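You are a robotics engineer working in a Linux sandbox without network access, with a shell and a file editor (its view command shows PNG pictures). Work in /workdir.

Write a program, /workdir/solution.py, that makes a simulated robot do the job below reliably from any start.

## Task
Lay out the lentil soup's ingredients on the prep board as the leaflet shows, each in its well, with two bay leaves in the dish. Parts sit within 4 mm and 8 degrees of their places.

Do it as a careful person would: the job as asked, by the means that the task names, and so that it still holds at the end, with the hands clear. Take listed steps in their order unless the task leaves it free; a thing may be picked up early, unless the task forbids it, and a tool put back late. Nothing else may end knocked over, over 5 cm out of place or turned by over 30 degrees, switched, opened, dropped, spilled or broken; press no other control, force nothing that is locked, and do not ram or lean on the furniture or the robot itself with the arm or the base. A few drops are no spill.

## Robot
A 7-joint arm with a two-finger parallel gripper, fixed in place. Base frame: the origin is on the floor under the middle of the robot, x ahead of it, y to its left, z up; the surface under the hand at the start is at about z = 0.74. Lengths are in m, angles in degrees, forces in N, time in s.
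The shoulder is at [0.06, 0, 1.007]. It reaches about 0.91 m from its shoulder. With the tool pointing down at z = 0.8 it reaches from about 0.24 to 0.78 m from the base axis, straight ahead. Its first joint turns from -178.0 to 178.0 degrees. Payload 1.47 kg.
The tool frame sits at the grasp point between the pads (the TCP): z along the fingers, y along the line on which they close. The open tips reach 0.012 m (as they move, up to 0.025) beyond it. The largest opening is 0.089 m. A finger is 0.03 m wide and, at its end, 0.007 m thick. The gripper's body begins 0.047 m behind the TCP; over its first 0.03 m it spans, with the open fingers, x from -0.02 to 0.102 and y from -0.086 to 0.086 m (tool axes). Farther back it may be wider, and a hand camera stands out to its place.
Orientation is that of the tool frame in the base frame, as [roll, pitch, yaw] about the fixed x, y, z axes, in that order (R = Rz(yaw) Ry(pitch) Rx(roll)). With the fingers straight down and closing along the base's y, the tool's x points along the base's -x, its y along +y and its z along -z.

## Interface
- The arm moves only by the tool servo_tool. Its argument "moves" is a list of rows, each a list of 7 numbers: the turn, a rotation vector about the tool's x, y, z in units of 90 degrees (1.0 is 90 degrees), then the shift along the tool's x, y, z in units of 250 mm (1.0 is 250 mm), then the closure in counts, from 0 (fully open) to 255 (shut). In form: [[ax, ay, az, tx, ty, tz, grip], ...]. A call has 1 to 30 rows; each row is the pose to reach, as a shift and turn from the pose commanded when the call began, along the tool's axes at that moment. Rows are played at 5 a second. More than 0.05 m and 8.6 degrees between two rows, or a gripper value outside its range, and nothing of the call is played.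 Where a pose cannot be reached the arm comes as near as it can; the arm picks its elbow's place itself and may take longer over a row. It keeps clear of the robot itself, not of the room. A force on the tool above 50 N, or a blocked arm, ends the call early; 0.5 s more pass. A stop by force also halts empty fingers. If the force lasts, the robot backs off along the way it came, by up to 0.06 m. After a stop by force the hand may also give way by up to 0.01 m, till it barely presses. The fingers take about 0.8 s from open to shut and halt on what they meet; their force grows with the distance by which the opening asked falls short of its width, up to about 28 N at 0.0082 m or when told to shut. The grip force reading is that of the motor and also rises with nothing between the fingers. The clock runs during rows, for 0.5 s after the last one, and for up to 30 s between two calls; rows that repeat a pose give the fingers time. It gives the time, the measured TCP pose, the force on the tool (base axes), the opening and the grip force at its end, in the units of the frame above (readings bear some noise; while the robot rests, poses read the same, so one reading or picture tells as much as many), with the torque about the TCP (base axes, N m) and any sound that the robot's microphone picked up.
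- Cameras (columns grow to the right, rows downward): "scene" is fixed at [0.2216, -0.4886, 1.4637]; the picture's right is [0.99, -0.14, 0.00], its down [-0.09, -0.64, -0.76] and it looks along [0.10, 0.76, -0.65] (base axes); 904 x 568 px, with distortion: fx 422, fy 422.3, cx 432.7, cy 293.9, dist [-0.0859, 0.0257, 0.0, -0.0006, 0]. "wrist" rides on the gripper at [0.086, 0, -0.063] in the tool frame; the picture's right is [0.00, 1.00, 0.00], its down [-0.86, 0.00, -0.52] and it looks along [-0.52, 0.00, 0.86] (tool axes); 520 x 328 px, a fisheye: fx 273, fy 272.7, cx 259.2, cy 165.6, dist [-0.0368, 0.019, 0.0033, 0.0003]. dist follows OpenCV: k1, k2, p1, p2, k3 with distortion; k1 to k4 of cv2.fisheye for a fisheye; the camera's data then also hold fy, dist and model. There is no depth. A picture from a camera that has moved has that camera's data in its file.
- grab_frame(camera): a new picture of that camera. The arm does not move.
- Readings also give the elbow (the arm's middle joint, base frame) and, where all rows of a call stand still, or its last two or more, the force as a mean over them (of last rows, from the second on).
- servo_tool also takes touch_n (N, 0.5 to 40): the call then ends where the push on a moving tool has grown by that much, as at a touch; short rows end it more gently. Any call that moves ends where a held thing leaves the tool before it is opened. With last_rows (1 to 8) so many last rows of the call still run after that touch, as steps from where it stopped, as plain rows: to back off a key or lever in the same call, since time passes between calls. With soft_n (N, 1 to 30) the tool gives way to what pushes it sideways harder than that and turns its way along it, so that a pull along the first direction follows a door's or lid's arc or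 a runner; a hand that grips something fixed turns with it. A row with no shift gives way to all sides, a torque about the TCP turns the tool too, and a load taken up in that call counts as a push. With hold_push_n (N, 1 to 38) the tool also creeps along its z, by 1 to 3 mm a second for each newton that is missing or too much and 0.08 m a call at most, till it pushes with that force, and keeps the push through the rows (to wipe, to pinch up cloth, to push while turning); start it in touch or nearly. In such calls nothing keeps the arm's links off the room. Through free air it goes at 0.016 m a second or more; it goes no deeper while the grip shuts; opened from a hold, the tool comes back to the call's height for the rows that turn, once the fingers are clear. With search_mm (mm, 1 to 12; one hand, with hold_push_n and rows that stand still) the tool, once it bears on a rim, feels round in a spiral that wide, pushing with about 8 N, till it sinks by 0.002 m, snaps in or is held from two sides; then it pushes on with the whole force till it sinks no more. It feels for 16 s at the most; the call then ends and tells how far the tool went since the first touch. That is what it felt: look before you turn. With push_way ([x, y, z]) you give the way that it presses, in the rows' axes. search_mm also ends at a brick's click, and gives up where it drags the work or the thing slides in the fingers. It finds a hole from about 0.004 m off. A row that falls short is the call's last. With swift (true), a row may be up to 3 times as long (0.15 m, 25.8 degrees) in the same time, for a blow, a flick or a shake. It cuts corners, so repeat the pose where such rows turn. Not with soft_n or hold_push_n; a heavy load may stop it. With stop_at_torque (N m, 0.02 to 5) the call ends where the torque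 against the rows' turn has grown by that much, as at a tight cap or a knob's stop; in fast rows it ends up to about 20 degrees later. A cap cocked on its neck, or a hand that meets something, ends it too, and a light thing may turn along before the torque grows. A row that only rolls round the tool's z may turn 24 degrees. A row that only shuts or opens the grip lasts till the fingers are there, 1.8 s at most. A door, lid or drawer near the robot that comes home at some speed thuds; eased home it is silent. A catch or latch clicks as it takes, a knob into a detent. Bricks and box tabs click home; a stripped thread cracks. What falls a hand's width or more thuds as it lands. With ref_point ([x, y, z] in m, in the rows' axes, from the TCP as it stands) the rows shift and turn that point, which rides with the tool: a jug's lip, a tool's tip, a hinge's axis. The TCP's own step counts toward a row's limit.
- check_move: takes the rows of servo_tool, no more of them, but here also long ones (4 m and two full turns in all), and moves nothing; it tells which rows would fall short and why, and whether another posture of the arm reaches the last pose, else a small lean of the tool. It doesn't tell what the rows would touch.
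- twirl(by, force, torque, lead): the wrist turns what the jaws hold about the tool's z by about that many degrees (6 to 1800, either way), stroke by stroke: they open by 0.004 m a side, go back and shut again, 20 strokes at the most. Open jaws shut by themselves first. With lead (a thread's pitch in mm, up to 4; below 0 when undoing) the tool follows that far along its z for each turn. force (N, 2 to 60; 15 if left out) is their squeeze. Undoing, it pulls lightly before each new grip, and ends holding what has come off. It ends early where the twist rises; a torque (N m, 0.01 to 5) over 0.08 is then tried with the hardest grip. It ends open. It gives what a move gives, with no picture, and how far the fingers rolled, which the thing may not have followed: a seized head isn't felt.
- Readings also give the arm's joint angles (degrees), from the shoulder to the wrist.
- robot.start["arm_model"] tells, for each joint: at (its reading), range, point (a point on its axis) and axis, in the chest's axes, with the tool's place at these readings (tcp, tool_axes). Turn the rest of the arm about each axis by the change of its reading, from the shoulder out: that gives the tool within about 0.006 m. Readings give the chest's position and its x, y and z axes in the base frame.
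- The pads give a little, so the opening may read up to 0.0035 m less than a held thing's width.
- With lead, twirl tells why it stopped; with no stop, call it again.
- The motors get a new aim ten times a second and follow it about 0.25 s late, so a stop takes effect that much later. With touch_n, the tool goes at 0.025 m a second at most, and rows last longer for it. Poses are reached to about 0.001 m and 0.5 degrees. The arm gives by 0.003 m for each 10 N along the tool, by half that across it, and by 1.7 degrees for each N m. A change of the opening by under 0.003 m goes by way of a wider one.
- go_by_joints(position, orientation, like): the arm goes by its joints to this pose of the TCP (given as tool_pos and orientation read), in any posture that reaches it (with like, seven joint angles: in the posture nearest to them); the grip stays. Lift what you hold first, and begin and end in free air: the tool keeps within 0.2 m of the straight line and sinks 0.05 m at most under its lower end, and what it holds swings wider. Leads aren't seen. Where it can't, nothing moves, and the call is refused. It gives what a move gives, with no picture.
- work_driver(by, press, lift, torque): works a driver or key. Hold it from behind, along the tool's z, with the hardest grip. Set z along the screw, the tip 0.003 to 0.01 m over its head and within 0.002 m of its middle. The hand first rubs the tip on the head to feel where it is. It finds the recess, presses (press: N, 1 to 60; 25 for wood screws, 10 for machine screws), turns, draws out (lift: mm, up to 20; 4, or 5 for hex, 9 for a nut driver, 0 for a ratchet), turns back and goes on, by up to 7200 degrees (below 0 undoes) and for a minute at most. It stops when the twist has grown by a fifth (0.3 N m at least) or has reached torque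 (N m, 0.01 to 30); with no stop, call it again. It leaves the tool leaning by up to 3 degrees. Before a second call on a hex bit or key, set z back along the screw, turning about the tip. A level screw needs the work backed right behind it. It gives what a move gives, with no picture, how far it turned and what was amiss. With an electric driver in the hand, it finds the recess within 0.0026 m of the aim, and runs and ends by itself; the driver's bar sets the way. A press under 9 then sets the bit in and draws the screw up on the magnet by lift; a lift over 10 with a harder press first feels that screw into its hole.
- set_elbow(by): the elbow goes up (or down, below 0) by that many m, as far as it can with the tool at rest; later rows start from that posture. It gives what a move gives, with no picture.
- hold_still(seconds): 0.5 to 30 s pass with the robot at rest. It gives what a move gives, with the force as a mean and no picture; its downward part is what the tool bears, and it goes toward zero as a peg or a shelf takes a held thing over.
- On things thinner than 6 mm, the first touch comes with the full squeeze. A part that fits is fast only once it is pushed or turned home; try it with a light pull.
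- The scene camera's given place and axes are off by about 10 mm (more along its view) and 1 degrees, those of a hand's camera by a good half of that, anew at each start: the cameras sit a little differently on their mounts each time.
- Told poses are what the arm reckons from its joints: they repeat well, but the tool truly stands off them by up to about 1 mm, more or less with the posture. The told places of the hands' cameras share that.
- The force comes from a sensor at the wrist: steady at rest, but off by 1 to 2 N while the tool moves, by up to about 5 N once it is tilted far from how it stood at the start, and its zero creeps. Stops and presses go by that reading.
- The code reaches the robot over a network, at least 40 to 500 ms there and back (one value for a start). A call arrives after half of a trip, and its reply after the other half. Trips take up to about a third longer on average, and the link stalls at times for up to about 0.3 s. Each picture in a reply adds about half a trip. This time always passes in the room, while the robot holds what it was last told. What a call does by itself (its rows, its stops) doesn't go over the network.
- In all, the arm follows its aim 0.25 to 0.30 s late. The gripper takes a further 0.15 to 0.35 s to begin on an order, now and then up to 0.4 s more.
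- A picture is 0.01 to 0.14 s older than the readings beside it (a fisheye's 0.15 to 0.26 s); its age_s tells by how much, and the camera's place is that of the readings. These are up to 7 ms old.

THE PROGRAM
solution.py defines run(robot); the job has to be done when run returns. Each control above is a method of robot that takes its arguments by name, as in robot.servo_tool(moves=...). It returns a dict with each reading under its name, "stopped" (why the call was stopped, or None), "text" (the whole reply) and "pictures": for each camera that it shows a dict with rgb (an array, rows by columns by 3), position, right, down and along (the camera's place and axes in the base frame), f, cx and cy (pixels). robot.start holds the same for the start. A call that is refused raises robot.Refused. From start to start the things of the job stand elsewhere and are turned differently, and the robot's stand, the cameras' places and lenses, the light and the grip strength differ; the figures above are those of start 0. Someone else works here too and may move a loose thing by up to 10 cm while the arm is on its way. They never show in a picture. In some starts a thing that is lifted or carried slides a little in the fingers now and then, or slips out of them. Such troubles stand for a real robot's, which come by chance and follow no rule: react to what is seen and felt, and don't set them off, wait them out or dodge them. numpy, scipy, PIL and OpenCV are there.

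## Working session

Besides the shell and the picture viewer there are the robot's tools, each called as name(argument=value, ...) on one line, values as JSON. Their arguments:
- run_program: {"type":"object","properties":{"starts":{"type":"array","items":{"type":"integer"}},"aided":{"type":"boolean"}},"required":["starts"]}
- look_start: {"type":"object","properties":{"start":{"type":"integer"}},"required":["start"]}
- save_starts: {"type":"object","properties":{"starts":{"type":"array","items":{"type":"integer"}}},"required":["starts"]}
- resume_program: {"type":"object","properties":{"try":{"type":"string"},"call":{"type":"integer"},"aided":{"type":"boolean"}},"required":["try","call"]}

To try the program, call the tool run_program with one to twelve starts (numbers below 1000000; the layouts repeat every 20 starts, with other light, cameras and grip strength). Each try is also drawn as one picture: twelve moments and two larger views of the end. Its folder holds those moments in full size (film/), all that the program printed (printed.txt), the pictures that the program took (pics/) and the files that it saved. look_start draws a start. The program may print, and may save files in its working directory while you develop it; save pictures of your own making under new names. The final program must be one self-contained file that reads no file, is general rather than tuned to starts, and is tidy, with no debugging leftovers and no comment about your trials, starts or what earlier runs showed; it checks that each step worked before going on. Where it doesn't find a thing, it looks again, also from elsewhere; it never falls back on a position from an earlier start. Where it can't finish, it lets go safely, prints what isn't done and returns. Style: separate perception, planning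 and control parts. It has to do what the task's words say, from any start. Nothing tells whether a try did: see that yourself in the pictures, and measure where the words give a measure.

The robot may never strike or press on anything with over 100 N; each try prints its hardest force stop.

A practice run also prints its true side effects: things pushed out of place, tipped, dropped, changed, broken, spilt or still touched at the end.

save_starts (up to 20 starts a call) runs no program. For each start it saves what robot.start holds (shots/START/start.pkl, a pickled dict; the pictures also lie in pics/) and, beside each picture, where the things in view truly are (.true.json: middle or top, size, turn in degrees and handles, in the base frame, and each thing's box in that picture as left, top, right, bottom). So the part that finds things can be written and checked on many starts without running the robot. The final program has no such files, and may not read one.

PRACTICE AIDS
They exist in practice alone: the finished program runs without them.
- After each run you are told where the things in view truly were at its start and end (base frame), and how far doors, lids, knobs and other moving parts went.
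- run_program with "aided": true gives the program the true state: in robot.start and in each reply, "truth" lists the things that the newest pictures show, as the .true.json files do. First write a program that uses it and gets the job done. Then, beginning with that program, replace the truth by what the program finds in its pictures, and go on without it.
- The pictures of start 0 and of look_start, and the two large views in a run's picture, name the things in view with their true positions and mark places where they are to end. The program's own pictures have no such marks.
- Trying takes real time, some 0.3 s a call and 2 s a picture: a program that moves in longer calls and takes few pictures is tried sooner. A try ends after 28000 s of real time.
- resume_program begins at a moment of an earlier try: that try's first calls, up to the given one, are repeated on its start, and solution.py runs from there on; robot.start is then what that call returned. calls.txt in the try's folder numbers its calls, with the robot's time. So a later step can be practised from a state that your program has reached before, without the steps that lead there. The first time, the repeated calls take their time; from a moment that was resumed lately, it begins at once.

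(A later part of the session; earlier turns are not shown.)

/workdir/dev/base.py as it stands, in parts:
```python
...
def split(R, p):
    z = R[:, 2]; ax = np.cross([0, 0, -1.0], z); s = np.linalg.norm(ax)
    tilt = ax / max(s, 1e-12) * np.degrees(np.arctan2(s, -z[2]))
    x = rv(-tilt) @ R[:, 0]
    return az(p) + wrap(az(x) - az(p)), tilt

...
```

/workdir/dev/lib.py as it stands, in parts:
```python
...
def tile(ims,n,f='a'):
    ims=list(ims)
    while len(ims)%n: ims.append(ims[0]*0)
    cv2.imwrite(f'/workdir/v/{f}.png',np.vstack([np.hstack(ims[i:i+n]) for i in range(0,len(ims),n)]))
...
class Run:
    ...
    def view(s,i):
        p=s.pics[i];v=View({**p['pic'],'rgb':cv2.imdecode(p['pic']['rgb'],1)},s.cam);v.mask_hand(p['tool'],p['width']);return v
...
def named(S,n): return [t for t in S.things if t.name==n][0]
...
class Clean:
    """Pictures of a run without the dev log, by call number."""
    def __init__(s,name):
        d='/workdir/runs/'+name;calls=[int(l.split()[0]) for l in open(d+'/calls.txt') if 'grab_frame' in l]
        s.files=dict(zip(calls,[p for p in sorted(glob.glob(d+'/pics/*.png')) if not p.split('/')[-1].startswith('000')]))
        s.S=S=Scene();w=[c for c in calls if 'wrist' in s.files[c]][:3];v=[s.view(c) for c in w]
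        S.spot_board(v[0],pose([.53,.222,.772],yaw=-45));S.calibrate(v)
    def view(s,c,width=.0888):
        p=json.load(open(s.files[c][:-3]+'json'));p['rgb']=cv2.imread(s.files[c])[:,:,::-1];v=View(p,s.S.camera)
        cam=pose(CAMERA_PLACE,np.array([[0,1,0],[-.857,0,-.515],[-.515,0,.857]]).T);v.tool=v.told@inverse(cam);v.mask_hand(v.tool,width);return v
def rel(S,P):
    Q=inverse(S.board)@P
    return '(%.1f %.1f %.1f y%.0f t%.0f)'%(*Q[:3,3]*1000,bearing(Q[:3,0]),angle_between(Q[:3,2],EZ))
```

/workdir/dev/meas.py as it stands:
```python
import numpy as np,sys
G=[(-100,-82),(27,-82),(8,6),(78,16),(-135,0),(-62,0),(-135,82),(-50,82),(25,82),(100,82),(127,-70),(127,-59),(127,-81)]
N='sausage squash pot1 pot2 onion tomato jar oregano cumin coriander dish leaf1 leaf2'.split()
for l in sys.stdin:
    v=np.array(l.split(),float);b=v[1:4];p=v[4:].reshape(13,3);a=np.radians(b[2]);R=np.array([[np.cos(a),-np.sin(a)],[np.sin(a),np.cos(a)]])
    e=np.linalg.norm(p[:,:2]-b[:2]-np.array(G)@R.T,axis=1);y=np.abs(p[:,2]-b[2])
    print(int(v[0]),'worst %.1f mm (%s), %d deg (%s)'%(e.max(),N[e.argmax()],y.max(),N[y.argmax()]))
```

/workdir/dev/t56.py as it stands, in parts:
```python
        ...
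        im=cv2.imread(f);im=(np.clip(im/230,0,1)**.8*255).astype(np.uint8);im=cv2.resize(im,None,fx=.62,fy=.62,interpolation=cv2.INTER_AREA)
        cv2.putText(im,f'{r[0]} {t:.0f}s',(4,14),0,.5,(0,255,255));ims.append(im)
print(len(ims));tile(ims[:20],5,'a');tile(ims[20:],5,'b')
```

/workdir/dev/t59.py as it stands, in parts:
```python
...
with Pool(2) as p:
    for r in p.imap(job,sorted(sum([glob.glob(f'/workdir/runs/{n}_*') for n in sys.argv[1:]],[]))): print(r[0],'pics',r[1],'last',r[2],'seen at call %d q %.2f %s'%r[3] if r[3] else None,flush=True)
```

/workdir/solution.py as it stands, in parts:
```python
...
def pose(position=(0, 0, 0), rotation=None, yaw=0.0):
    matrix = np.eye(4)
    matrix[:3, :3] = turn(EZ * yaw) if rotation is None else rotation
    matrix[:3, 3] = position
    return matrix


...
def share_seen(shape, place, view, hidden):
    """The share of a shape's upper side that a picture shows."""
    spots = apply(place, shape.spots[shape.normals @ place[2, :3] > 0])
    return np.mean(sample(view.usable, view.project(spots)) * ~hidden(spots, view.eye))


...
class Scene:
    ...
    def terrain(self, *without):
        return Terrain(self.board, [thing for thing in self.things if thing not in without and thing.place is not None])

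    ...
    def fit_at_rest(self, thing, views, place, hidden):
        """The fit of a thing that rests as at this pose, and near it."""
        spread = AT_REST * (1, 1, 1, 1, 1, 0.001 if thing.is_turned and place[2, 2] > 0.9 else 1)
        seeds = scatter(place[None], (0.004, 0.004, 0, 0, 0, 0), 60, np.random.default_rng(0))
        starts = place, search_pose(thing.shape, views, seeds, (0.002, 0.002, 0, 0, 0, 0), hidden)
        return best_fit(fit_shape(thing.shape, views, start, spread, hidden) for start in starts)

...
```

run_program(starts=[240,241,242,243,244,245,246,247,248,259])

```text
start 240: the program ran to its end; ended at 815 s after 348 calls; force stops 0; side effects: none; picture: runs/043_start240/film.png
truly, at the start (base frame, m): prep board middle [0.528, 0.222, 0.762], turned -45.0 degrees; sausage link middle [0.199, 0.452, 0.766], turned 41.0 degrees; squash quarter middle [0.415, 0.491, 0.772], turned -37.0 degrees; baby potato middle [0.219, 0.374, 0.772], turned 25.0 degrees; baby potato middle [0.293, 0.334, 0.772], turned 60.0 degrees; pearl onion middle [0.323, 0.568, 0.778], turned -25.0 degrees; salad tomato middle [0.323, 0.434, 0.774], turned -45.0 degrees; lentil jar middle [0.786, 0.119, 0.795], turned -45.0 degrees; oregano tin middle [0.829, -0.036, 0.771], turned -45.0 degrees; cumin tin middle [0.712, 0.059, 0.771], turned -45.0 degrees; coriander tin middle [0.853, 0.059, 0.771], turned -45.0 degrees; herb dish middle [0.643, -0.034, 0.766], turned -45.0 degrees; fresh bay leaf middle [0.708, -0.121, 0.787], turned -50.0 degrees; fresh bay leaf middle [0.736, -0.15, 0.787], turned -50.0 degrees; slate board middle [0.528, 0.222, 0.759], turned -45.0 degrees
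truly, at the end (base frame, m): prep board middle [0.528, 0.222, 0.762], turned -45.0 degrees; sausage link middle [0.401, 0.236, 0.774], turned -45.0 degrees; squash quarter middle [0.489, 0.144, 0.78], turned -46.0 degrees; baby potato middle [0.538, 0.221, 0.78], turned -47.0 degrees; baby potato middle [0.594, 0.178, 0.78], turned -47.0 degrees; pearl onion middle [0.433, 0.318, 0.786], turned -45.0 degrees; salad tomato middle [0.484, 0.266, 0.782], turned -45.0 degrees; lentil jar middle [0.491, 0.376, 0.803], turned -44.0 degrees; oregano tin middle [0.551, 0.316, 0.779], turned -45.0 degrees; cumin tin middle [0.604, 0.263, 0.779], turned -45.0 degrees; coriander tin middle [0.657, 0.209, 0.779], turned -44.0 degrees; herb dish middle [0.568, 0.082, 0.774], turned -45.0 degrees; fresh bay leaf middle [0.576, 0.09, 0.766], turned -47.0 degrees; fresh bay leaf middle [0.561, 0.075, 0.766], turned -45.0 degrees; slate board middle [0.528, 0.222, 0.759], turned -45.0 degrees; recipe leaflet middle [0.76, 0.435, 0.873], turned -45.0 degrees
All parts are in their places.

start 241: the program ran to its end; ended at 782 s after 320 calls; force stops 0; side effects: none; picture: runs/043_start241/film.png
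truly, at the start (base frame, m): prep board middle [0.528, 0.222, 0.762], turned -45.0 degrees; sausage link middle [0.199, 0.452, 0.766], turned 41.0 degrees; squash quarter middle [0.415, 0.491, 0.772], turned -37.0 degrees; baby potato middle [0.219, 0.374, 0.772], turned 25.0 degrees; baby potato middle [0.293, 0.334, 0.772], turned 60.0 degrees; pearl onion middle [0.323, 0.568, 0.778], turned -25.0 degrees; salad tomato middle [0.323, 0.434, 0.774], turned -45.0 degrees; lentil jar middle [0.786, 0.119, 0.795], turned -45.0 degrees; oregano tin middle [0.829, -0.036, 0.771], turned -45.0 degrees; cumin tin middle [0.712, 0.059, 0.771], turned -45.0 degrees; coriander tin middle [0.853, 0.059, 0.771], turned -45.0 degrees; herb dish middle [0.643, -0.034, 0.766], turned -45.0 degrees; fresh bay leaf middle [0.708, -0.121, 0.787], turned -50.0 degrees; fresh bay leaf middle [0.736, -0.15, 0.787], turned -50.0 degrees; slate board middle [0.528, 0.222, 0.759], turned -45.0 degrees
truly, at the end (base frame, m): prep board middle [0.528, 0.222, 0.762], turned -45.0 degrees; sausage link middle [0.4, 0.236, 0.774], turned -45.0 degrees; squash quarter middle [0.487, 0.146, 0.78], turned -45.0 degrees; baby potato middle [0.538, 0.22, 0.78], turned -45.0 degrees; baby potato middle [0.594, 0.178, 0.78], turned -44.0 degrees; pearl onion middle [0.434, 0.317, 0.786], turned -45.0 degrees; salad tomato middle [0.485, 0.265, 0.782], turned -45.0 degrees; lentil jar middle [0.491, 0.376, 0.803], turned -43.0 degrees; oregano tin middle [0.551, 0.315, 0.779], turned -45.0 degrees; cumin tin middle [0.604, 0.262, 0.779], turned -45.0 degrees; coriander tin middle [0.656, 0.209, 0.779], turned -45.0 degrees; herb dish middle [0.569, 0.082, 0.774], turned -45.0 degrees;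 fresh bay leaf middle [0.576, 0.089, 0.766], turned -47.0 degrees; fresh bay leaf middle [0.56, 0.075, 0.766], turned -49.0 degrees; slate board middle [0.528, 0.222, 0.759], turned -45.0 degrees; recipe leaflet middle [0.72, 0.458, 0.873], turned -44.0 degrees
All parts are in their places.

start 242: the program ran to its end; ended at 798 s after 325 calls; force stops 0; side effects: none; picture: runs/043_start242/film.png
truly, at the start (base frame, m): prep board middle [0.539, 0.221, 0.762], turned -44.0 degrees; sausage link middle [0.207, 0.446, 0.766], turned 42.0 degrees; squash quarter middle [0.422, 0.488, 0.772], turned -36.0 degrees; baby potato middle [0.227, 0.368, 0.772], turned 26.0 degrees; baby potato middle [0.302, 0.329, 0.772], turned 61.0 degrees; pearl onion middle [0.329, 0.564, 0.778], turned -24.0 degrees; salad tomato middle [0.331, 0.43, 0.774], turned -44.0 degrees; lentil jar middle [0.799, 0.122, 0.795], turned -44.0 degrees; oregano tin middle [0.843, -0.033, 0.771], turned -44.0 degrees; cumin tin middle [0.725, 0.061, 0.771], turned -44.0 degrees; coriander tin middle [0.867, 0.063, 0.771], turned -44.0 degrees; herb dish middle [0.657, -0.034, 0.766], turned -44.0 degrees; fresh bay leaf middle [0.724, -0.12, 0.787], turned -49.0 degrees; fresh bay leaf middle [0.752, -0.148, 0.787], turned -49.0 degrees; slate board middle [0.539, 0.221, 0.759], turned -44.0 degrees
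truly, at the end (base frame, m): prep board middle [0.539, 0.221, 0.762], turned -44.0 degrees; sausage link middle [0.412, 0.232, 0.774], turned -44.0 degrees; squash quarter middle [0.501, 0.142, 0.78], turned -44.0 degrees; baby potato middle [0.55, 0.219, 0.78], turned -44.0 degrees; baby potato middle [0.606, 0.178, 0.78], turned -46.0 degrees; pearl onion middle [0.442, 0.315, 0.786], turned -44.0 degrees; salad tomato middle [0.495, 0.263, 0.782], turned -44.0 degrees; lentil jar middle [0.5, 0.373, 0.803], turned -44.0 degrees; oregano tin middle [0.56, 0.314, 0.779], turned -45.0 degrees; cumin tin middle [0.614, 0.262, 0.779], turned -45.0 degrees; coriander tin middle [0.669, 0.209, 0.779], turned -43.0 degrees; herb dish middle [0.581, 0.082, 0.774], turned -43.0 degrees; fresh bay leaf middle [0.589, 0.088, 0.766], turned -44.0 degrees; fresh bay leaf middle [0.572, 0.075, 0.766], turned -44.0 degrees; slate board middle [0.539, 0.221, 0.759], turned -44.0 degrees; recipe leaflet middle [0.757, 0.436, 0.873], turned -45.0 degrees
All parts are in their places.

start 243: the program ran to its end; ended at 774 s after 327 calls; force stops 0; side effects: none; picture: runs/043_start243/film.png
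truly, at the start (base frame, m): prep board middle [0.528, 0.222, 0.762], turned -45.0 degrees; sausage link middle [0.199, 0.452, 0.766], turned 41.0 degrees; squash quarter middle [0.415, 0.491, 0.772], turned -37.0 degrees; baby potato middle [0.219, 0.374, 0.772], turned 25.0 degrees; baby potato middle [0.293, 0.334, 0.772], turned 60.0 degrees; pearl onion middle [0.323, 0.568, 0.778], turned -25.0 degrees; salad tomato middle [0.323, 0.434, 0.774], turned -45.0 degrees; lentil jar middle [0.786, 0.119, 0.795], turned -45.0 degrees; oregano tin middle [0.829, -0.036, 0.771], turned -45.0 degrees; cumin tin middle [0.712, 0.059, 0.771], turned -45.0 degrees; coriander tin middle [0.853, 0.059, 0.771], turned -45.0 degrees; herb dish middle [0.643, -0.034, 0.766], turned -45.0 degrees; fresh bay leaf middle [0.708, -0.121, 0.787], turned -50.0 degrees; fresh bay leaf middle [0.736, -0.15, 0.787], turned -50.0 degrees; slate board middle [0.528, 0.222, 0.759], turned -45.0 degrees; recipe leaflet middle [0.706, 0.481, 0.873], turned -44.0 degrees
truly, at the end (base frame, m): prep board middle [0.528, 0.222, 0.762], turned -45.0 degrees; sausage link middle [0.401, 0.236, 0.774], turned -45.0 degrees; squash quarter middle [0.489, 0.145, 0.78], turned -45.0 degrees; baby potato middle [0.539, 0.221, 0.78], turned -46.0 degrees; baby potato middle [0.595, 0.178, 0.78], turned -46.0 degrees; pearl onion middle [0.433, 0.317, 0.786], turned -44.0 degrees; salad tomato middle [0.484, 0.265, 0.782], turned -45.0 degrees; lentil jar middle [0.49, 0.375, 0.803], turned -44.0 degrees; oregano tin middle [0.55, 0.315, 0.779], turned -45.0 degrees; cumin tin middle [0.603, 0.262, 0.779], turned -45.0 degrees; coriander tin middle [0.657, 0.209, 0.779], turned -46.0 degrees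; herb dish middle [0.569, 0.082, 0.774], turned -45.0 degrees; fresh bay leaf middle [0.575, 0.091, 0.766], turned -47.0 degrees; fresh bay leaf middle [0.561, 0.074, 0.766], turned -47.0 degrees; slate board middle [0.528, 0.222, 0.759], turned -45.0 degrees; recipe leaflet middle [0.706, 0.481, 0.873], turned -44.0 degrees
All parts are in their places.

start 244: the program ran to its end; ended at 836 s after 325 calls; force stops 0; side effects: none; picture: runs/043_start244/film.png
truly, at the start (base frame, m): prep board middle [0.528, 0.222, 0.762], turned -45.0 degrees; sausage link middle [0.199, 0.452, 0.766], turned 41.0 degrees; squash quarter middle [0.415, 0.491, 0.772], turned -37.0 degrees; baby potato middle [0.219, 0.374, 0.772], turned 25.0 degrees; baby potato middle [0.293, 0.334, 0.772], turned 60.0 degrees; pearl onion middle [0.323, 0.568, 0.778], turned -25.0 degrees; salad tomato middle [0.323, 0.434, 0.774], turned -45.0 degrees; lentil jar middle [0.786, 0.119, 0.795], turned -45.0 degrees; oregano tin middle [0.829, -0.036, 0.771], turned -45.0 degrees; cumin tin middle [0.712, 0.059, 0.771], turned -45.0 degrees; coriander tin middle [0.853, 0.059, 0.771], turned -45.0 degrees; herb dish middle [0.643, -0.034, 0.766], turned -45.0 degrees; fresh bay leaf middle [0.708, -0.121, 0.787], turned -50.0 degrees; fresh bay leaf middle [0.736, -0.15, 0.787], turned -50.0 degrees
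truly, at the end (base frame, m): prep board middle [0.528, 0.222, 0.762], turned -45.0 degrees; sausage link middle [0.401, 0.235, 0.774], turned -45.0 degrees; squash quarter middle [0.489, 0.144, 0.78], turned -45.0 degrees; baby potato middle [0.538, 0.221, 0.78], turned -45.0 degrees; baby potato middle [0.594, 0.178, 0.78], turned -46.0 degrees; pearl onion middle [0.434, 0.317, 0.786], turned -45.0 degrees; salad tomato middle [0.484, 0.265, 0.782], turned -46.0 degrees; lentil jar middle [0.491, 0.375, 0.803], turned -43.0 degrees; oregano tin middle [0.551, 0.315, 0.779], turned -45.0 degrees; cumin tin middle [0.604, 0.262, 0.779], turned -46.0 degrees; coriander tin middle [0.657, 0.209, 0.779], turned -46.0 degrees; herb dish middle [0.568, 0.082, 0.774], turned -44.0 degrees; fresh bay leaf middle [0.575, 0.09, 0.766], turned -47.0 degrees; fresh bay leaf middle [0.56, 0.075, 0.766], turned -45.0 degrees; slate board middle [0.528, 0.222, 0.759], turned -45.0 degrees; recipe leaflet middle [0.753, 0.425, 0.873], turned -46.0 degrees
All parts are in their places.

start 245: the program ran to its end; ended at 767 s after 335 calls; force stops 0; side effects: none; picture: runs/043_start245/film.png
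truly, at the start (base frame, m): prep board middle [0.532, 0.224, 0.762], turned -45.0 degrees; sausage link middle [0.204, 0.455, 0.766], turned 41.0 degrees; squash quarter middle [0.42, 0.493, 0.772], turned -37.0 degrees; baby potato middle [0.223, 0.377, 0.772], turned 25.0 degrees; baby potato middle [0.298, 0.337, 0.772], turned 60.0 degrees; pearl onion middle [0.328, 0.571, 0.778], turned -25.0 degrees; salad tomato middle [0.328, 0.437, 0.774], turned -45.0 degrees; lentil jar middle [0.79, 0.121, 0.795], turned -45.0 degrees; oregano tin middle [0.833, -0.034, 0.771], turned -45.0 degrees; cumin tin middle [0.716, 0.061, 0.771], turned -45.0 degrees; coriander tin middle [0.857, 0.061, 0.771], turned -45.0 degrees; herb dish middle [0.647, -0.032, 0.766], turned -45.0 degrees; fresh bay leaf middle [0.712, -0.119, 0.787], turned -50.0 degrees; fresh bay leaf middle [0.74, -0.147, 0.787], turned -50.0 degrees; slate board middle [0.532, 0.224, 0.759], turned -45.0 degrees
truly, at the end (base frame, m): prep board middle [0.532, 0.224, 0.762], turned -45.0 degrees; sausage link middle [0.406, 0.239, 0.774], turned -44.0 degrees; squash quarter middle [0.493, 0.147, 0.78], turned -44.0 degrees; baby potato middle [0.542, 0.224, 0.78], turned -50.0 degrees; baby potato middle [0.599, 0.18, 0.78], turned -47.0 degrees; pearl onion middle [0.438, 0.319, 0.786], turned -45.0 degrees; salad tomato middle [0.489, 0.268, 0.782], turned -46.0 degrees; lentil jar middle [0.496, 0.378, 0.803], turned -45.0 degrees; oregano tin middle [0.556, 0.317, 0.779], turned -44.0 degrees; cumin tin middle [0.609, 0.264, 0.779], turned -46.0 degrees; coriander tin middle [0.661, 0.211, 0.779], turned -45.0 degrees; herb dish middle [0.573, 0.085, 0.774], turned -45.0 degrees;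 fresh bay leaf middle [0.579, 0.092, 0.766], turned -45.0 degrees; fresh bay leaf middle [0.563, 0.077, 0.766], turned -48.0 degrees; slate board middle [0.532, 0.224, 0.759], turned -45.0 degrees; recipe leaflet middle [0.754, 0.437, 0.873], turned -43.0 degrees
All parts are in their places.

start 246: the program ran to its end; ended at 816 s after 316 calls; force stops 0; side effects: none; picture: runs/043_start246/film.png
truly, at the start (base frame, m): prep board middle [0.528, 0.222, 0.762], turned -45.0 degrees; sausage link middle [0.199, 0.452, 0.766], turned 41.0 degrees; squash quarter middle [0.415, 0.491, 0.772], turned -37.0 degrees; baby potato middle [0.218, 0.374, 0.772], turned 25.0 degrees; baby potato middle [0.293, 0.334, 0.772], turned 60.0 degrees; pearl onion middle [0.323, 0.568, 0.778], turned -25.0 degrees; salad tomato middle [0.323, 0.434, 0.774], turned -45.0 degrees; lentil jar middle [0.786, 0.119, 0.795], turned -45.0 degrees; oregano tin middle [0.829, -0.036, 0.771], turned -45.0 degrees; cumin tin middle [0.712, 0.059, 0.771], turned -45.0 degrees; coriander tin middle [0.853, 0.059, 0.771], turned -45.0 degrees; herb dish middle [0.643, -0.034, 0.766], turned -45.0 degrees; fresh bay leaf middle [0.708, -0.121, 0.787], turned -50.0 degrees; fresh bay leaf middle [0.736, -0.149, 0.787], turned -50.0 degrees; slate board middle [0.528, 0.222, 0.759], turned -45.0 degrees; recipe leaflet middle [0.789, 0.394, 0.873], turned -46.0 degrees
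truly, at the end (base frame, m): prep board middle [0.528, 0.222, 0.762], turned -45.0 degrees; sausage link middle [0.401, 0.235, 0.774], turned -45.0 degrees; squash quarter middle [0.489, 0.144, 0.78], turned -45.0 degrees; baby potato middle [0.538, 0.221, 0.78], turned -46.0 degrees; baby potato middle [0.595, 0.178, 0.78], turned -47.0 degrees; pearl onion middle [0.432, 0.318, 0.786], turned -45.0 degrees; salad tomato middle [0.484, 0.266, 0.782], turned -45.0 degrees; lentil jar middle [0.491, 0.375, 0.803], turned -45.0 degrees; oregano tin middle [0.551, 0.315, 0.779], turned -45.0 degrees; cumin tin middle [0.603, 0.263, 0.779], turned -46.0 degrees; coriander tin middle [0.657, 0.21, 0.779], turned -44.0 degrees; herb dish middle [0.568, 0.083, 0.774], turned -44.0 degrees; fresh bay leaf middle [0.576, 0.089, 0.766], turned -46.0 degrees; fresh bay leaf middle [0.559, 0.074, 0.766], turned -44.0 degrees; slate board middle [0.528, 0.222, 0.759], turned -45.0 degrees; recipe leaflet middle [0.789, 0.394, 0.873], turned -46.0 degrees
All parts are in their places.

start 247: the program ran to its end; ended at 746 s after 316 calls; force stops 0; side effects: none; picture: runs/043_start247/film.png
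truly, at the start (base frame, m): prep board middle [0.536, 0.229, 0.762], turned -45.0 degrees; sausage link middle [0.206, 0.456, 0.766], turned 41.0 degrees; squash quarter middle [0.421, 0.496, 0.772], turned -37.0 degrees; baby potato middle [0.226, 0.378, 0.772], turned 25.0 degrees; baby potato middle [0.3, 0.339, 0.772], turned 60.0 degrees; pearl onion middle [0.328, 0.573, 0.778], turned -25.0 degrees; salad tomato middle [0.33, 0.439, 0.774], turned -45.0 degrees; lentil jar middle [0.795, 0.128, 0.795], turned -45.0 degrees; oregano tin middle [0.839, -0.027, 0.771], turned -45.0 degrees; cumin tin middle [0.722, 0.067, 0.771], turned -45.0 degrees; coriander tin middle [0.863, 0.069, 0.771], turned -45.0 degrees; herb dish middle [0.653, -0.026, 0.766], turned -45.0 degrees; fresh bay leaf middle [0.719, -0.113, 0.787], turned -50.0 degrees; fresh bay leaf middle [0.748, -0.141, 0.787], turned -49.0 degrees; slate board middle [0.536, 0.229, 0.759], turned -45.0 degrees
truly, at the end (base frame, m): prep board middle [0.536, 0.229, 0.762], turned -45.0 degrees; sausage link middle [0.409, 0.241, 0.774], turned -44.0 degrees; squash quarter middle [0.497, 0.152, 0.78], turned -44.0 degrees; baby potato middle [0.546, 0.228, 0.78], turned -47.0 degrees; baby potato middle [0.604, 0.185, 0.78], turned -46.0 degrees; pearl onion middle [0.44, 0.322, 0.786], turned -45.0 degrees; salad tomato middle [0.492, 0.272, 0.782], turned -45.0 degrees; lentil jar middle [0.499, 0.382, 0.803], turned -44.0 degrees; oregano tin middle [0.559, 0.322, 0.779], turned -44.0 degrees; cumin tin middle [0.612, 0.27, 0.779], turned -45.0 degrees; coriander tin middle [0.666, 0.217, 0.779], turned -44.0 degrees; herb dish middle [0.578, 0.089, 0.774], turned -45.0 degrees; fresh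 bay leaf middle [0.585, 0.097, 0.766], turned -45.0 degrees; fresh bay leaf middle [0.57, 0.082, 0.766], turned -47.0 degrees; slate board middle [0.536, 0.229, 0.759], turned -45.0 degrees; recipe leaflet middle [0.746, 0.441, 0.873], turned -44.0 degrees
All parts are in their places.

start 248: the program ran to its end; ended at 2028 s after 990 calls; force stops 0; side effects: none; picture: runs/043_start248/film.png
truly, at the start (base frame, m): prep board middle [0.528, 0.222, 0.762], turned -45.0 degrees; sausage link middle [0.199, 0.452, 0.766], turned 41.0 degrees; squash quarter middle [0.415, 0.491, 0.772], turned -37.0 degrees; baby potato middle [0.219, 0.374, 0.772], turned 25.0 degrees; baby potato middle [0.293, 0.334, 0.772], turned 60.0 degrees; pearl onion middle [0.323, 0.568, 0.778], turned -25.0 degrees; salad tomato middle [0.323, 0.434, 0.774], turned -45.0 degrees; lentil jar middle [0.786, 0.119, 0.795], turned -45.0 degrees; oregano tin middle [0.829, -0.036, 0.771], turned -45.0 degrees; cumin tin middle [0.712, 0.059, 0.771], turned -45.0 degrees; coriander tin middle [0.853, 0.059, 0.771], turned -45.0 degrees; herb dish middle [0.643, -0.034, 0.766], turned -45.0 degrees; fresh bay leaf middle [0.708, -0.121, 0.787], turned -50.0 degrees; fresh bay leaf middle [0.736, -0.15, 0.787], turned -50.0 degrees; slate board middle [0.528, 0.222, 0.759], turned -45.0 degrees; paprika tin middle [0.772, 0.013, 0.771], turned -45.0 degrees
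truly, at the end (base frame, m): prep board middle [0.528, 0.222, 0.762], turned -45.0 degrees; sausage link middle [0.29, 0.491, 0.766], turned -38.0 degrees; squash quarter middle [0.423, 0.213, 0.786], turned -51.0 degrees; baby potato middle [0.538, 0.221, 0.78], turned -46.0 degrees; baby potato middle [0.594, 0.178, 0.78], turned -46.0 degrees; pearl onion middle [0.433, 0.317, 0.786], turned -45.0 degrees; salad tomato middle [0.483, 0.265, 0.782], turned -46.0 degrees; lentil jar middle [0.491, 0.376, 0.803], turned -43.0 degrees; oregano tin middle [0.552, 0.315, 0.779], turned -44.0 degrees; cumin tin middle [0.604, 0.262, 0.779], turned -46.0 degrees; coriander tin middle [0.657, 0.209, 0.779], turned -41.0 degrees; herb dish middle [0.568, 0.083, 0.774], turned -44.0 degrees; fresh bay leaf middle [0.575, 0.09, 0.766], turned -47.0 degrees; fresh bay leaf middle [0.56, 0.076, 0.766], turned -45.0 degrees; slate board middle [0.528, 0.222, 0.759], turned -45.0 degrees; recipe leaflet middle [0.759, 0.409, 0.873], turned -46.0 degrees
Not done: squash: there is no way to hold it; sausage: it doesn't sit right

start 259: the program ran to its end; ended at 803 s after 344 calls; force stops 0; side effects: none; picture: runs/043_start259/film.png
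truly, at the start (base frame, m): prep board middle [0.528, 0.222, 0.762], turned -45.0 degrees; sausage link middle [0.199, 0.452, 0.766], turned 41.0 degrees; squash quarter middle [0.415, 0.491, 0.772], turned -37.0 degrees; baby potato middle [0.219, 0.374, 0.772], turned 25.0 degrees; baby potato middle [0.293, 0.334, 0.772], turned 60.0 degrees; pearl onion middle [0.323, 0.568, 0.778], turned -25.0 degrees; salad tomato middle [0.323, 0.434, 0.774], turned -45.0 degrees; lentil jar middle [0.786, 0.119, 0.795], turned -45.0 degrees; oregano tin middle [0.829, -0.036, 0.771], turned -45.0 degrees; cumin tin middle [0.712, 0.059, 0.771], turned -45.0 degrees; coriander tin middle [0.853, 0.059, 0.771], turned -45.0 degrees; herb dish middle [0.643, -0.034, 0.766], turned -45.0 degrees; fresh bay leaf middle [0.708, -0.121, 0.787], turned -50.0 degrees; fresh bay leaf middle [0.736, -0.15, 0.787], turned -50.0 degrees; slate board middle [0.528, 0.222, 0.759], turned -45.0 degrees
truly, at the end (base frame, m): prep board middle [0.528, 0.222, 0.762], turned -45.0 degrees; sausage link middle [0.402, 0.235, 0.774], turned -45.0 degrees; squash quarter middle [0.487, 0.145, 0.78], turned -44.0 degrees; baby potato middle [0.538, 0.22, 0.78], turned -45.0 degrees; baby potato middle [0.594, 0.178, 0.78], turned -47.0 degrees; pearl onion middle [0.433, 0.318, 0.786], turned -45.0 degrees; salad tomato middle [0.485, 0.265, 0.782], turned -45.0 degrees; lentil jar middle [0.491, 0.376, 0.803], turned -44.0 degrees; oregano tin middle [0.552, 0.315, 0.779], turned -44.0 degrees; cumin tin middle [0.604, 0.261, 0.779], turned -47.0 degrees; coriander tin middle [0.657, 0.209, 0.779], turned -46.0 degrees; herb dish middle [0.568, 0.082, 0.774], turned -44.0 degrees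; fresh bay leaf middle [0.576, 0.09, 0.766], turned -46.0 degrees; fresh bay leaf middle [0.562, 0.074, 0.766], turned -45.0 degrees; slate board middle [0.528, 0.222, 0.759], turned -45.0 degrees; recipe leaflet middle [0.744, 0.446, 0.873], turned -45.0 degrees
All parts are in their places.
```

```bash
cd /workdir && cmp solution.py dev/clean_v5.py && cmp solution.py runs/043_start240/solution.py && echo same && python3 dev/meas.py <<'EOF'
240 528 222 -45 401 236 -45 489 144 -46 538 221 -47 594 178 -47 433 318 -45 484 266 -45 491 376 -44 551 316 -45 604 263 -45 657 209 -44 568 82 -45 576 90 -47 561 75 -45
241 528 222 -45 400 236 -45 487 146 -45 538 220 -45 594 178 -44 434 317 -45 485 265 -45 491 376 -43 551 315 -45 604 262 -45 656 209 -45 569 82 -45 576 89 -47 560 75 -49
242 539 221 -44 412 232 -44 501 142 -44 550 219 -44 606 178 -46 442 315 -44 495 263 -44 500 373 -44 560 314 -45 614 262 -45 669 209 -43 581 82 -43 589 88 -44 572 75 -44
243 528 222 -45 401 236 -45 489 145 -45 539 221 -46 595 178 -46 433 317 -44 484 265 -45 490 375 -44 550 315 -45 603 262 -45 657 209 -46 569 82 -45 575 91 -47 561 74 -47
244 528 222 -45 401 235 -45 489 144 -45 538 221 -45 594 178 -46 434 317 -45 484 265 -46 491 375 -43 551 315 -45 604 262 -46 657 209 -46 568 82 -44 575 90 -47 560 75 -45
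245 532 224 -45 406 239 -44 493 147 -44 542 224 -50 599 180 -47 438 319 -45 489 268 -46 496 378 -45 556 317 -44 609 264 -46 661 211 -45 573 85 -45 579 92 -45 563 77 -48
246 528 222 -45 401 235 -45 489 144 -45 538 221 -46 595 178 -47 432 318 -45 484 266 -45 491 375 -45 551 315 -45 603 263 -46 657 210 -44 568 83 -44 576 89 -46 559 74 -44
247 536 229 -45 409 241 -44 497 152 -44 546 228 -47 604 185 -46 440 322 -45 492 272 -45 499 382 -44 559 322 -44 612 270 -45 666 217 -44 578 89 -45 585 97 -45 570 82 -47
259 528 222 -45 402 235 -45 487 145 -44 538 220 -45 594 178 -47 433 318 -45 485 265 -45 491 376 -44 552 315 -44 604 261 -47 657 209 -46 568 82 -44 576 90 -46 562 74 -45
EOF
cd dev && cat > t66.py <<'EOF'
from lib import *
from multiprocessing import Pool
def job(d):
    n=d.split('/')[-1];c=Clean(n);S=c.S;out=[];calls=[k for k in c.files if 'wrist' in c.files[k]]
    for name,Q in (('paprika',pose([.32,.025,-.001])),('rack',pose([.3885,-.1145,-.007]))):
        t=named(S,name);P=S.board@Q;T=S.terrain(t);res=None
        for k in calls[::-1][:22]:
            v=c.view(k)
            if share_seen(t.shape,P,v,T.hidden)>.7 and np.linalg.norm(v.eye-P[:3,3])<.46:
                f=S.fit_at_rest(t,[v],P,T.hidden)
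                if res is None or f.quality>res[1]: res=(k,f.quality,rel(S,f.place))
                if f.quality>.35: break
        out.append(name+(' call %d q %.2f %s'%res if res else ' not in view'))
    return n,'last',max(calls),*out
with Pool(2) as p:
    for r in p.imap(job,sorted(glob.glob('/workdir/runs/043_*'))): print(*r,flush=True)
d='/workdir/runs/043_start248'
rows=[l.split() for l in open(d+'/calls.txt') if 'grab_frame' in l]
files=[p for p in sorted(glob.glob(d+'/pics/*.png')) if not p.split('/')[-1].startswith('000')]
ims=[]
for r,f in zip(rows,files):
    t=float(r[1])
    if 'wrist' in f and 470<t<900:
        im=cv2.imread(f);im=(np.clip(im/230,0,1)**.8*255).astype(np.uint8);im=cv2.resize(im,None,fx=.52,fy=.52,interpolation=cv2.INTER_AREA)
        cv2.putText(im,f'{r[0]} {t:.0f}s',(4,14),0,.5,(0,255,255));ims.append(im)
tile(ims[:42],6,'a')
EOF
OMP_NUM_THREADS=1 OPENBLAS_NUM_THREADS=1 timeout 120 python3 t66.py
```

```text
same
240 worst 2.1 mm (sausage), 2 deg (pot1)
241 worst 2.4 mm (squash), 4 deg (leaf2)
242 worst 2.4 mm (leaf1), 2 deg (pot2)
243 worst 2.1 mm (sausage), 2 deg (leaf1)
244 worst 1.7 mm (sausage), 2 deg (jar)
245 worst 3.5 mm (sausage), 5 deg (pot1)
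246 worst 1.8 mm (leaf2), 2 deg (pot2)
247 worst 2.5 mm (onion), 2 deg (pot1)
259 worst 2.7 mm (sausage), 2 deg (pot2)
043_start240 last 348 paprika call 348 q 0.44 (319.4 25.1 -1.0 y0 t0) rack call 344 q 0.76 (385.0 -115.5 -7.3 y-0 t0)
043_start241 last 320 paprika call 320 q 0.47 (320.1 25.1 -1.0 y-0 t0) rack call 293 q 0.76 (385.1 -114.8 -8.3 y0 t0)
043_start242 last 325 paprika call 325 q 0.52 (318.9 24.8 -1.1 y0 t0) rack call 301 q 0.76 (385.1 -114.2 -8.5 y-0 t1)
043_start243 last 327 paprika call 327 q 0.43 (319.3 25.5 -1.0 y-0 t0) rack call 304 q 0.84 (386.7 -112.6 -7.9 y-0 t0)
043_start244 last 325 paprika call 325 q 0.43 (320.5 25.0 -1.0 y-0 t0) rack call 301 q 0.53 (384.8 -115.9 -8.0 y-0 t0)
043_start245 last 335 paprika call 335 q 0.50 (319.7 24.8 -1.0 y-0 t0) rack call 310 q 0.77 (386.0 -112.2 -7.4 y-0 t0)
043_start246 last 316 paprika call 316 q 0.52 (320.3 24.7 -1.0 y-0 t0) rack call 294 q 0.69 (383.9 -117.8 -7.7 y0 t0)
043_start247 last 316 paprika call 316 q 0.51 (320.3 24.8 -1.0 y0 t0) rack call 288 q 0.77 (384.3 -116.3 -8.2 y-0 t0)
043_start248 last 990 paprika not in view rack not in view
043_start259 last 344 paprika call 344 q 0.47 (320.1 25.1 -1.1 y-0 t0) rack call 336 q 0.68 (385.2 -115.1 -7.2 y-1 t0)
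```

View /workdir/runs/043_start248/film.png

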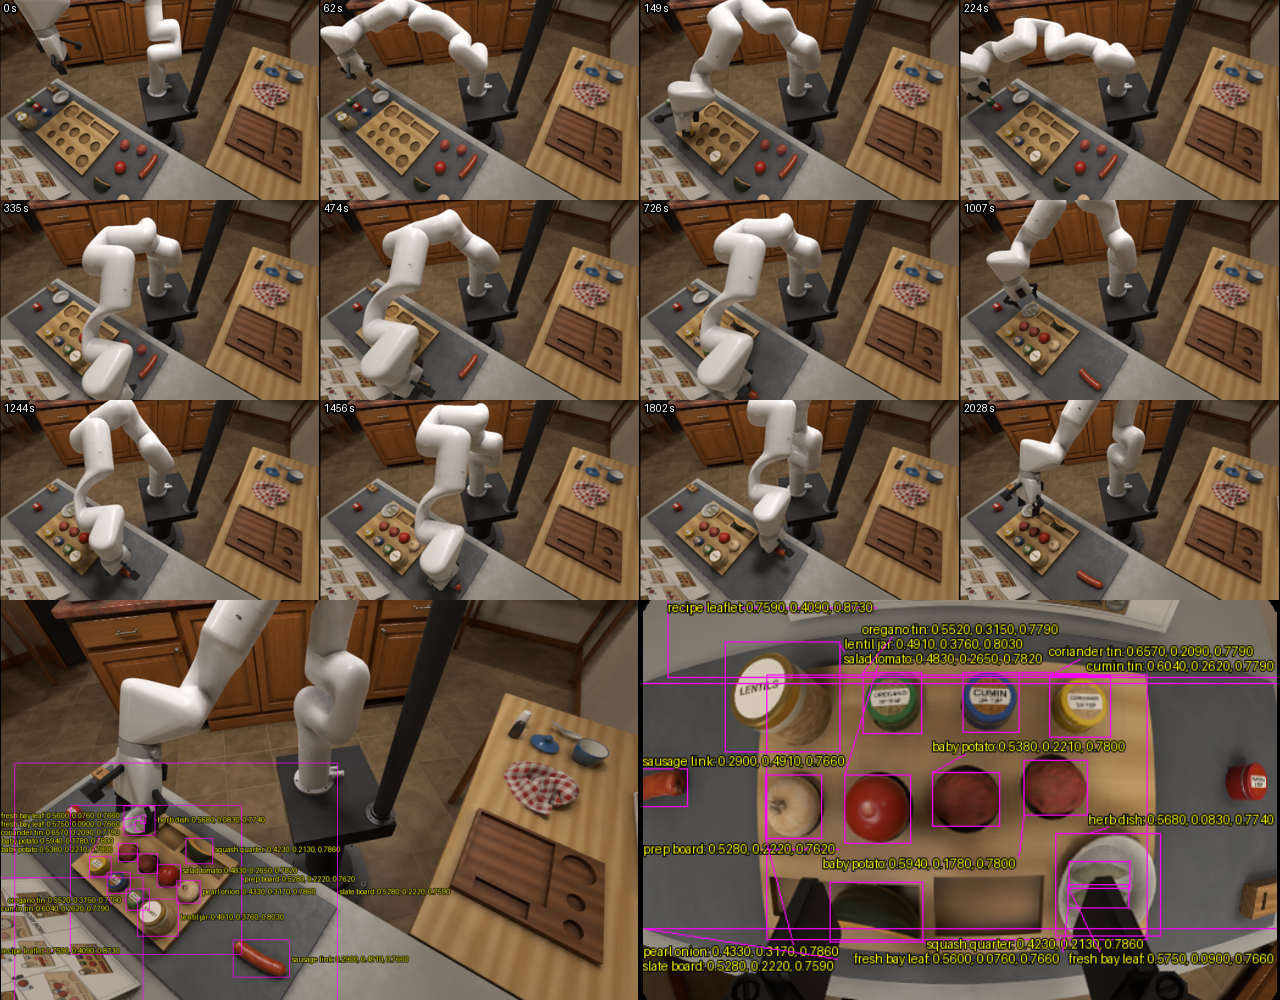

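View /workdir/v/a.png

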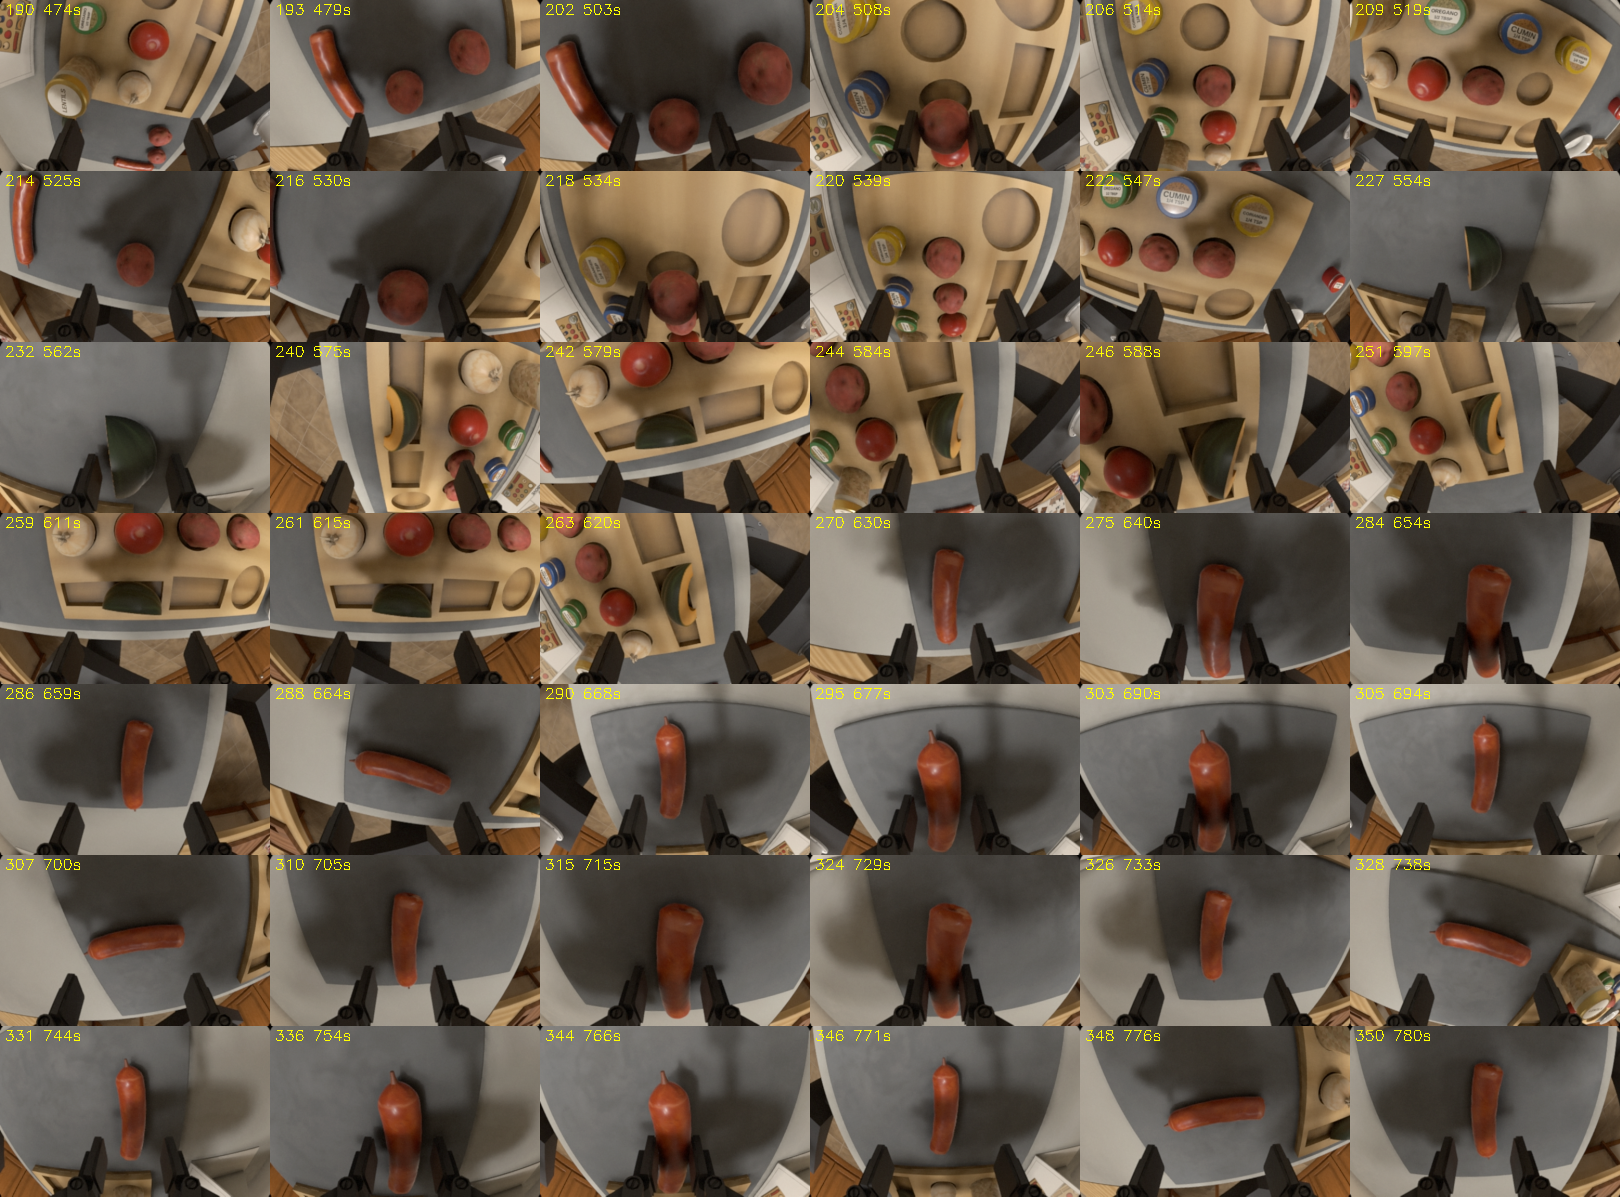

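```bash
cd /workdir/runs/043_start248 && ls pics/*.png | wc -l; grep -c grab_frame calls.txt; ls pics/*.png | sed -n '1,4p;30,62p' | xargs -n1 basename | tr '\n' ' '; echo; awk '$2>455 && $2<600' calls.txt | awk '{printf "%s:%s:%s  ", $1,$2,substr($4,1,5)} END{print ""}'; cmp /workdir/solution.py solution.py && echo "solution.py is the tested build"
```

```text
247
245
000_scene.png 000_wrist.png 001_scene.png 005_wrist.png 1026_wrist.png 1028_wrist.png 102_wrist.png 1034_wrist.png 1044_wrist.png 1046_wrist.png 1048_wrist.png 105_wrist.png 108_wrist.png 115_wrist.png 124_wrist.png 126_wrist.png 128_wrist.png 132_wrist.png 138_wrist.png 146_wrist.png 149_wrist.png 151_wrist.png 154_wrist.png 160_wrist.png 170_wrist.png 172_wrist.png 175_wrist.png 178_wrist.png 184_wrist.png 192_wrist.png 194_wrist.png 197_wrist.png 200_wrist.png 206_wrist.png 216_wrist.png 218_wrist.png 221_wrist.png 
181:458.2:servo  182:459.5:servo  183:461.5:servo  184:462.8:servo  185:464.1:servo  186:464.2:grab_  187:468.4:servo  188:468.5:grab_  189:474.0:servo  190:474.1:grab_  191:475.7:servo  192:478.7:servo  193:478.8:grab_  194:480.3:servo  195:481.4:hold_  196:482.9:servo  197:496.8:servo  198:498.3:servo  199:500.3:servo  200:501.6:servo  201:502.9:servo  202:503.1:grab_  203:507.4:servo  204:507.6:grab_  205:513.5:servo  206:513.6:grab_  207:515.2:servo  208:518.5:servo  209:518.6:grab_  210:520.3:servo  211:522.5:servo  212:523.8:servo  213:525.3:servo  214:525.4:grab_  215:529.6:servo  216:529.7:grab_  217:534.2:servo  218:534.3:grab_  219:538.7:servo  220:538.8:grab_  221:546.6:servo  222:546.7:grab_  223:548.5:servo  224:549.7:servo  225:551.0:servo  226:554.2:servo  227:554.3:grab_  228:555.9:servo  229:557.0:hold_  230:558.5:servo  231:562.2:servo  232:562.3:grab_  233:563.7:servo  234:565.0:servo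  235:568.3:servo  236:569.8:servo  237:572.0:servo  238:573.3:servo  239:574.6:servo  240:574.7:grab_  241:579.1:servo  242:579.2:grab_  243:584.2:servo  244:584.3:grab_  245:587.9:servo  246:588.0:grab_  247:589.4:servo  248:590.5:hold_  249:592.0:servo  250:597.2:servo  251:597.3:grab_  252:598.7:servo  
solution.py is the tested build
```

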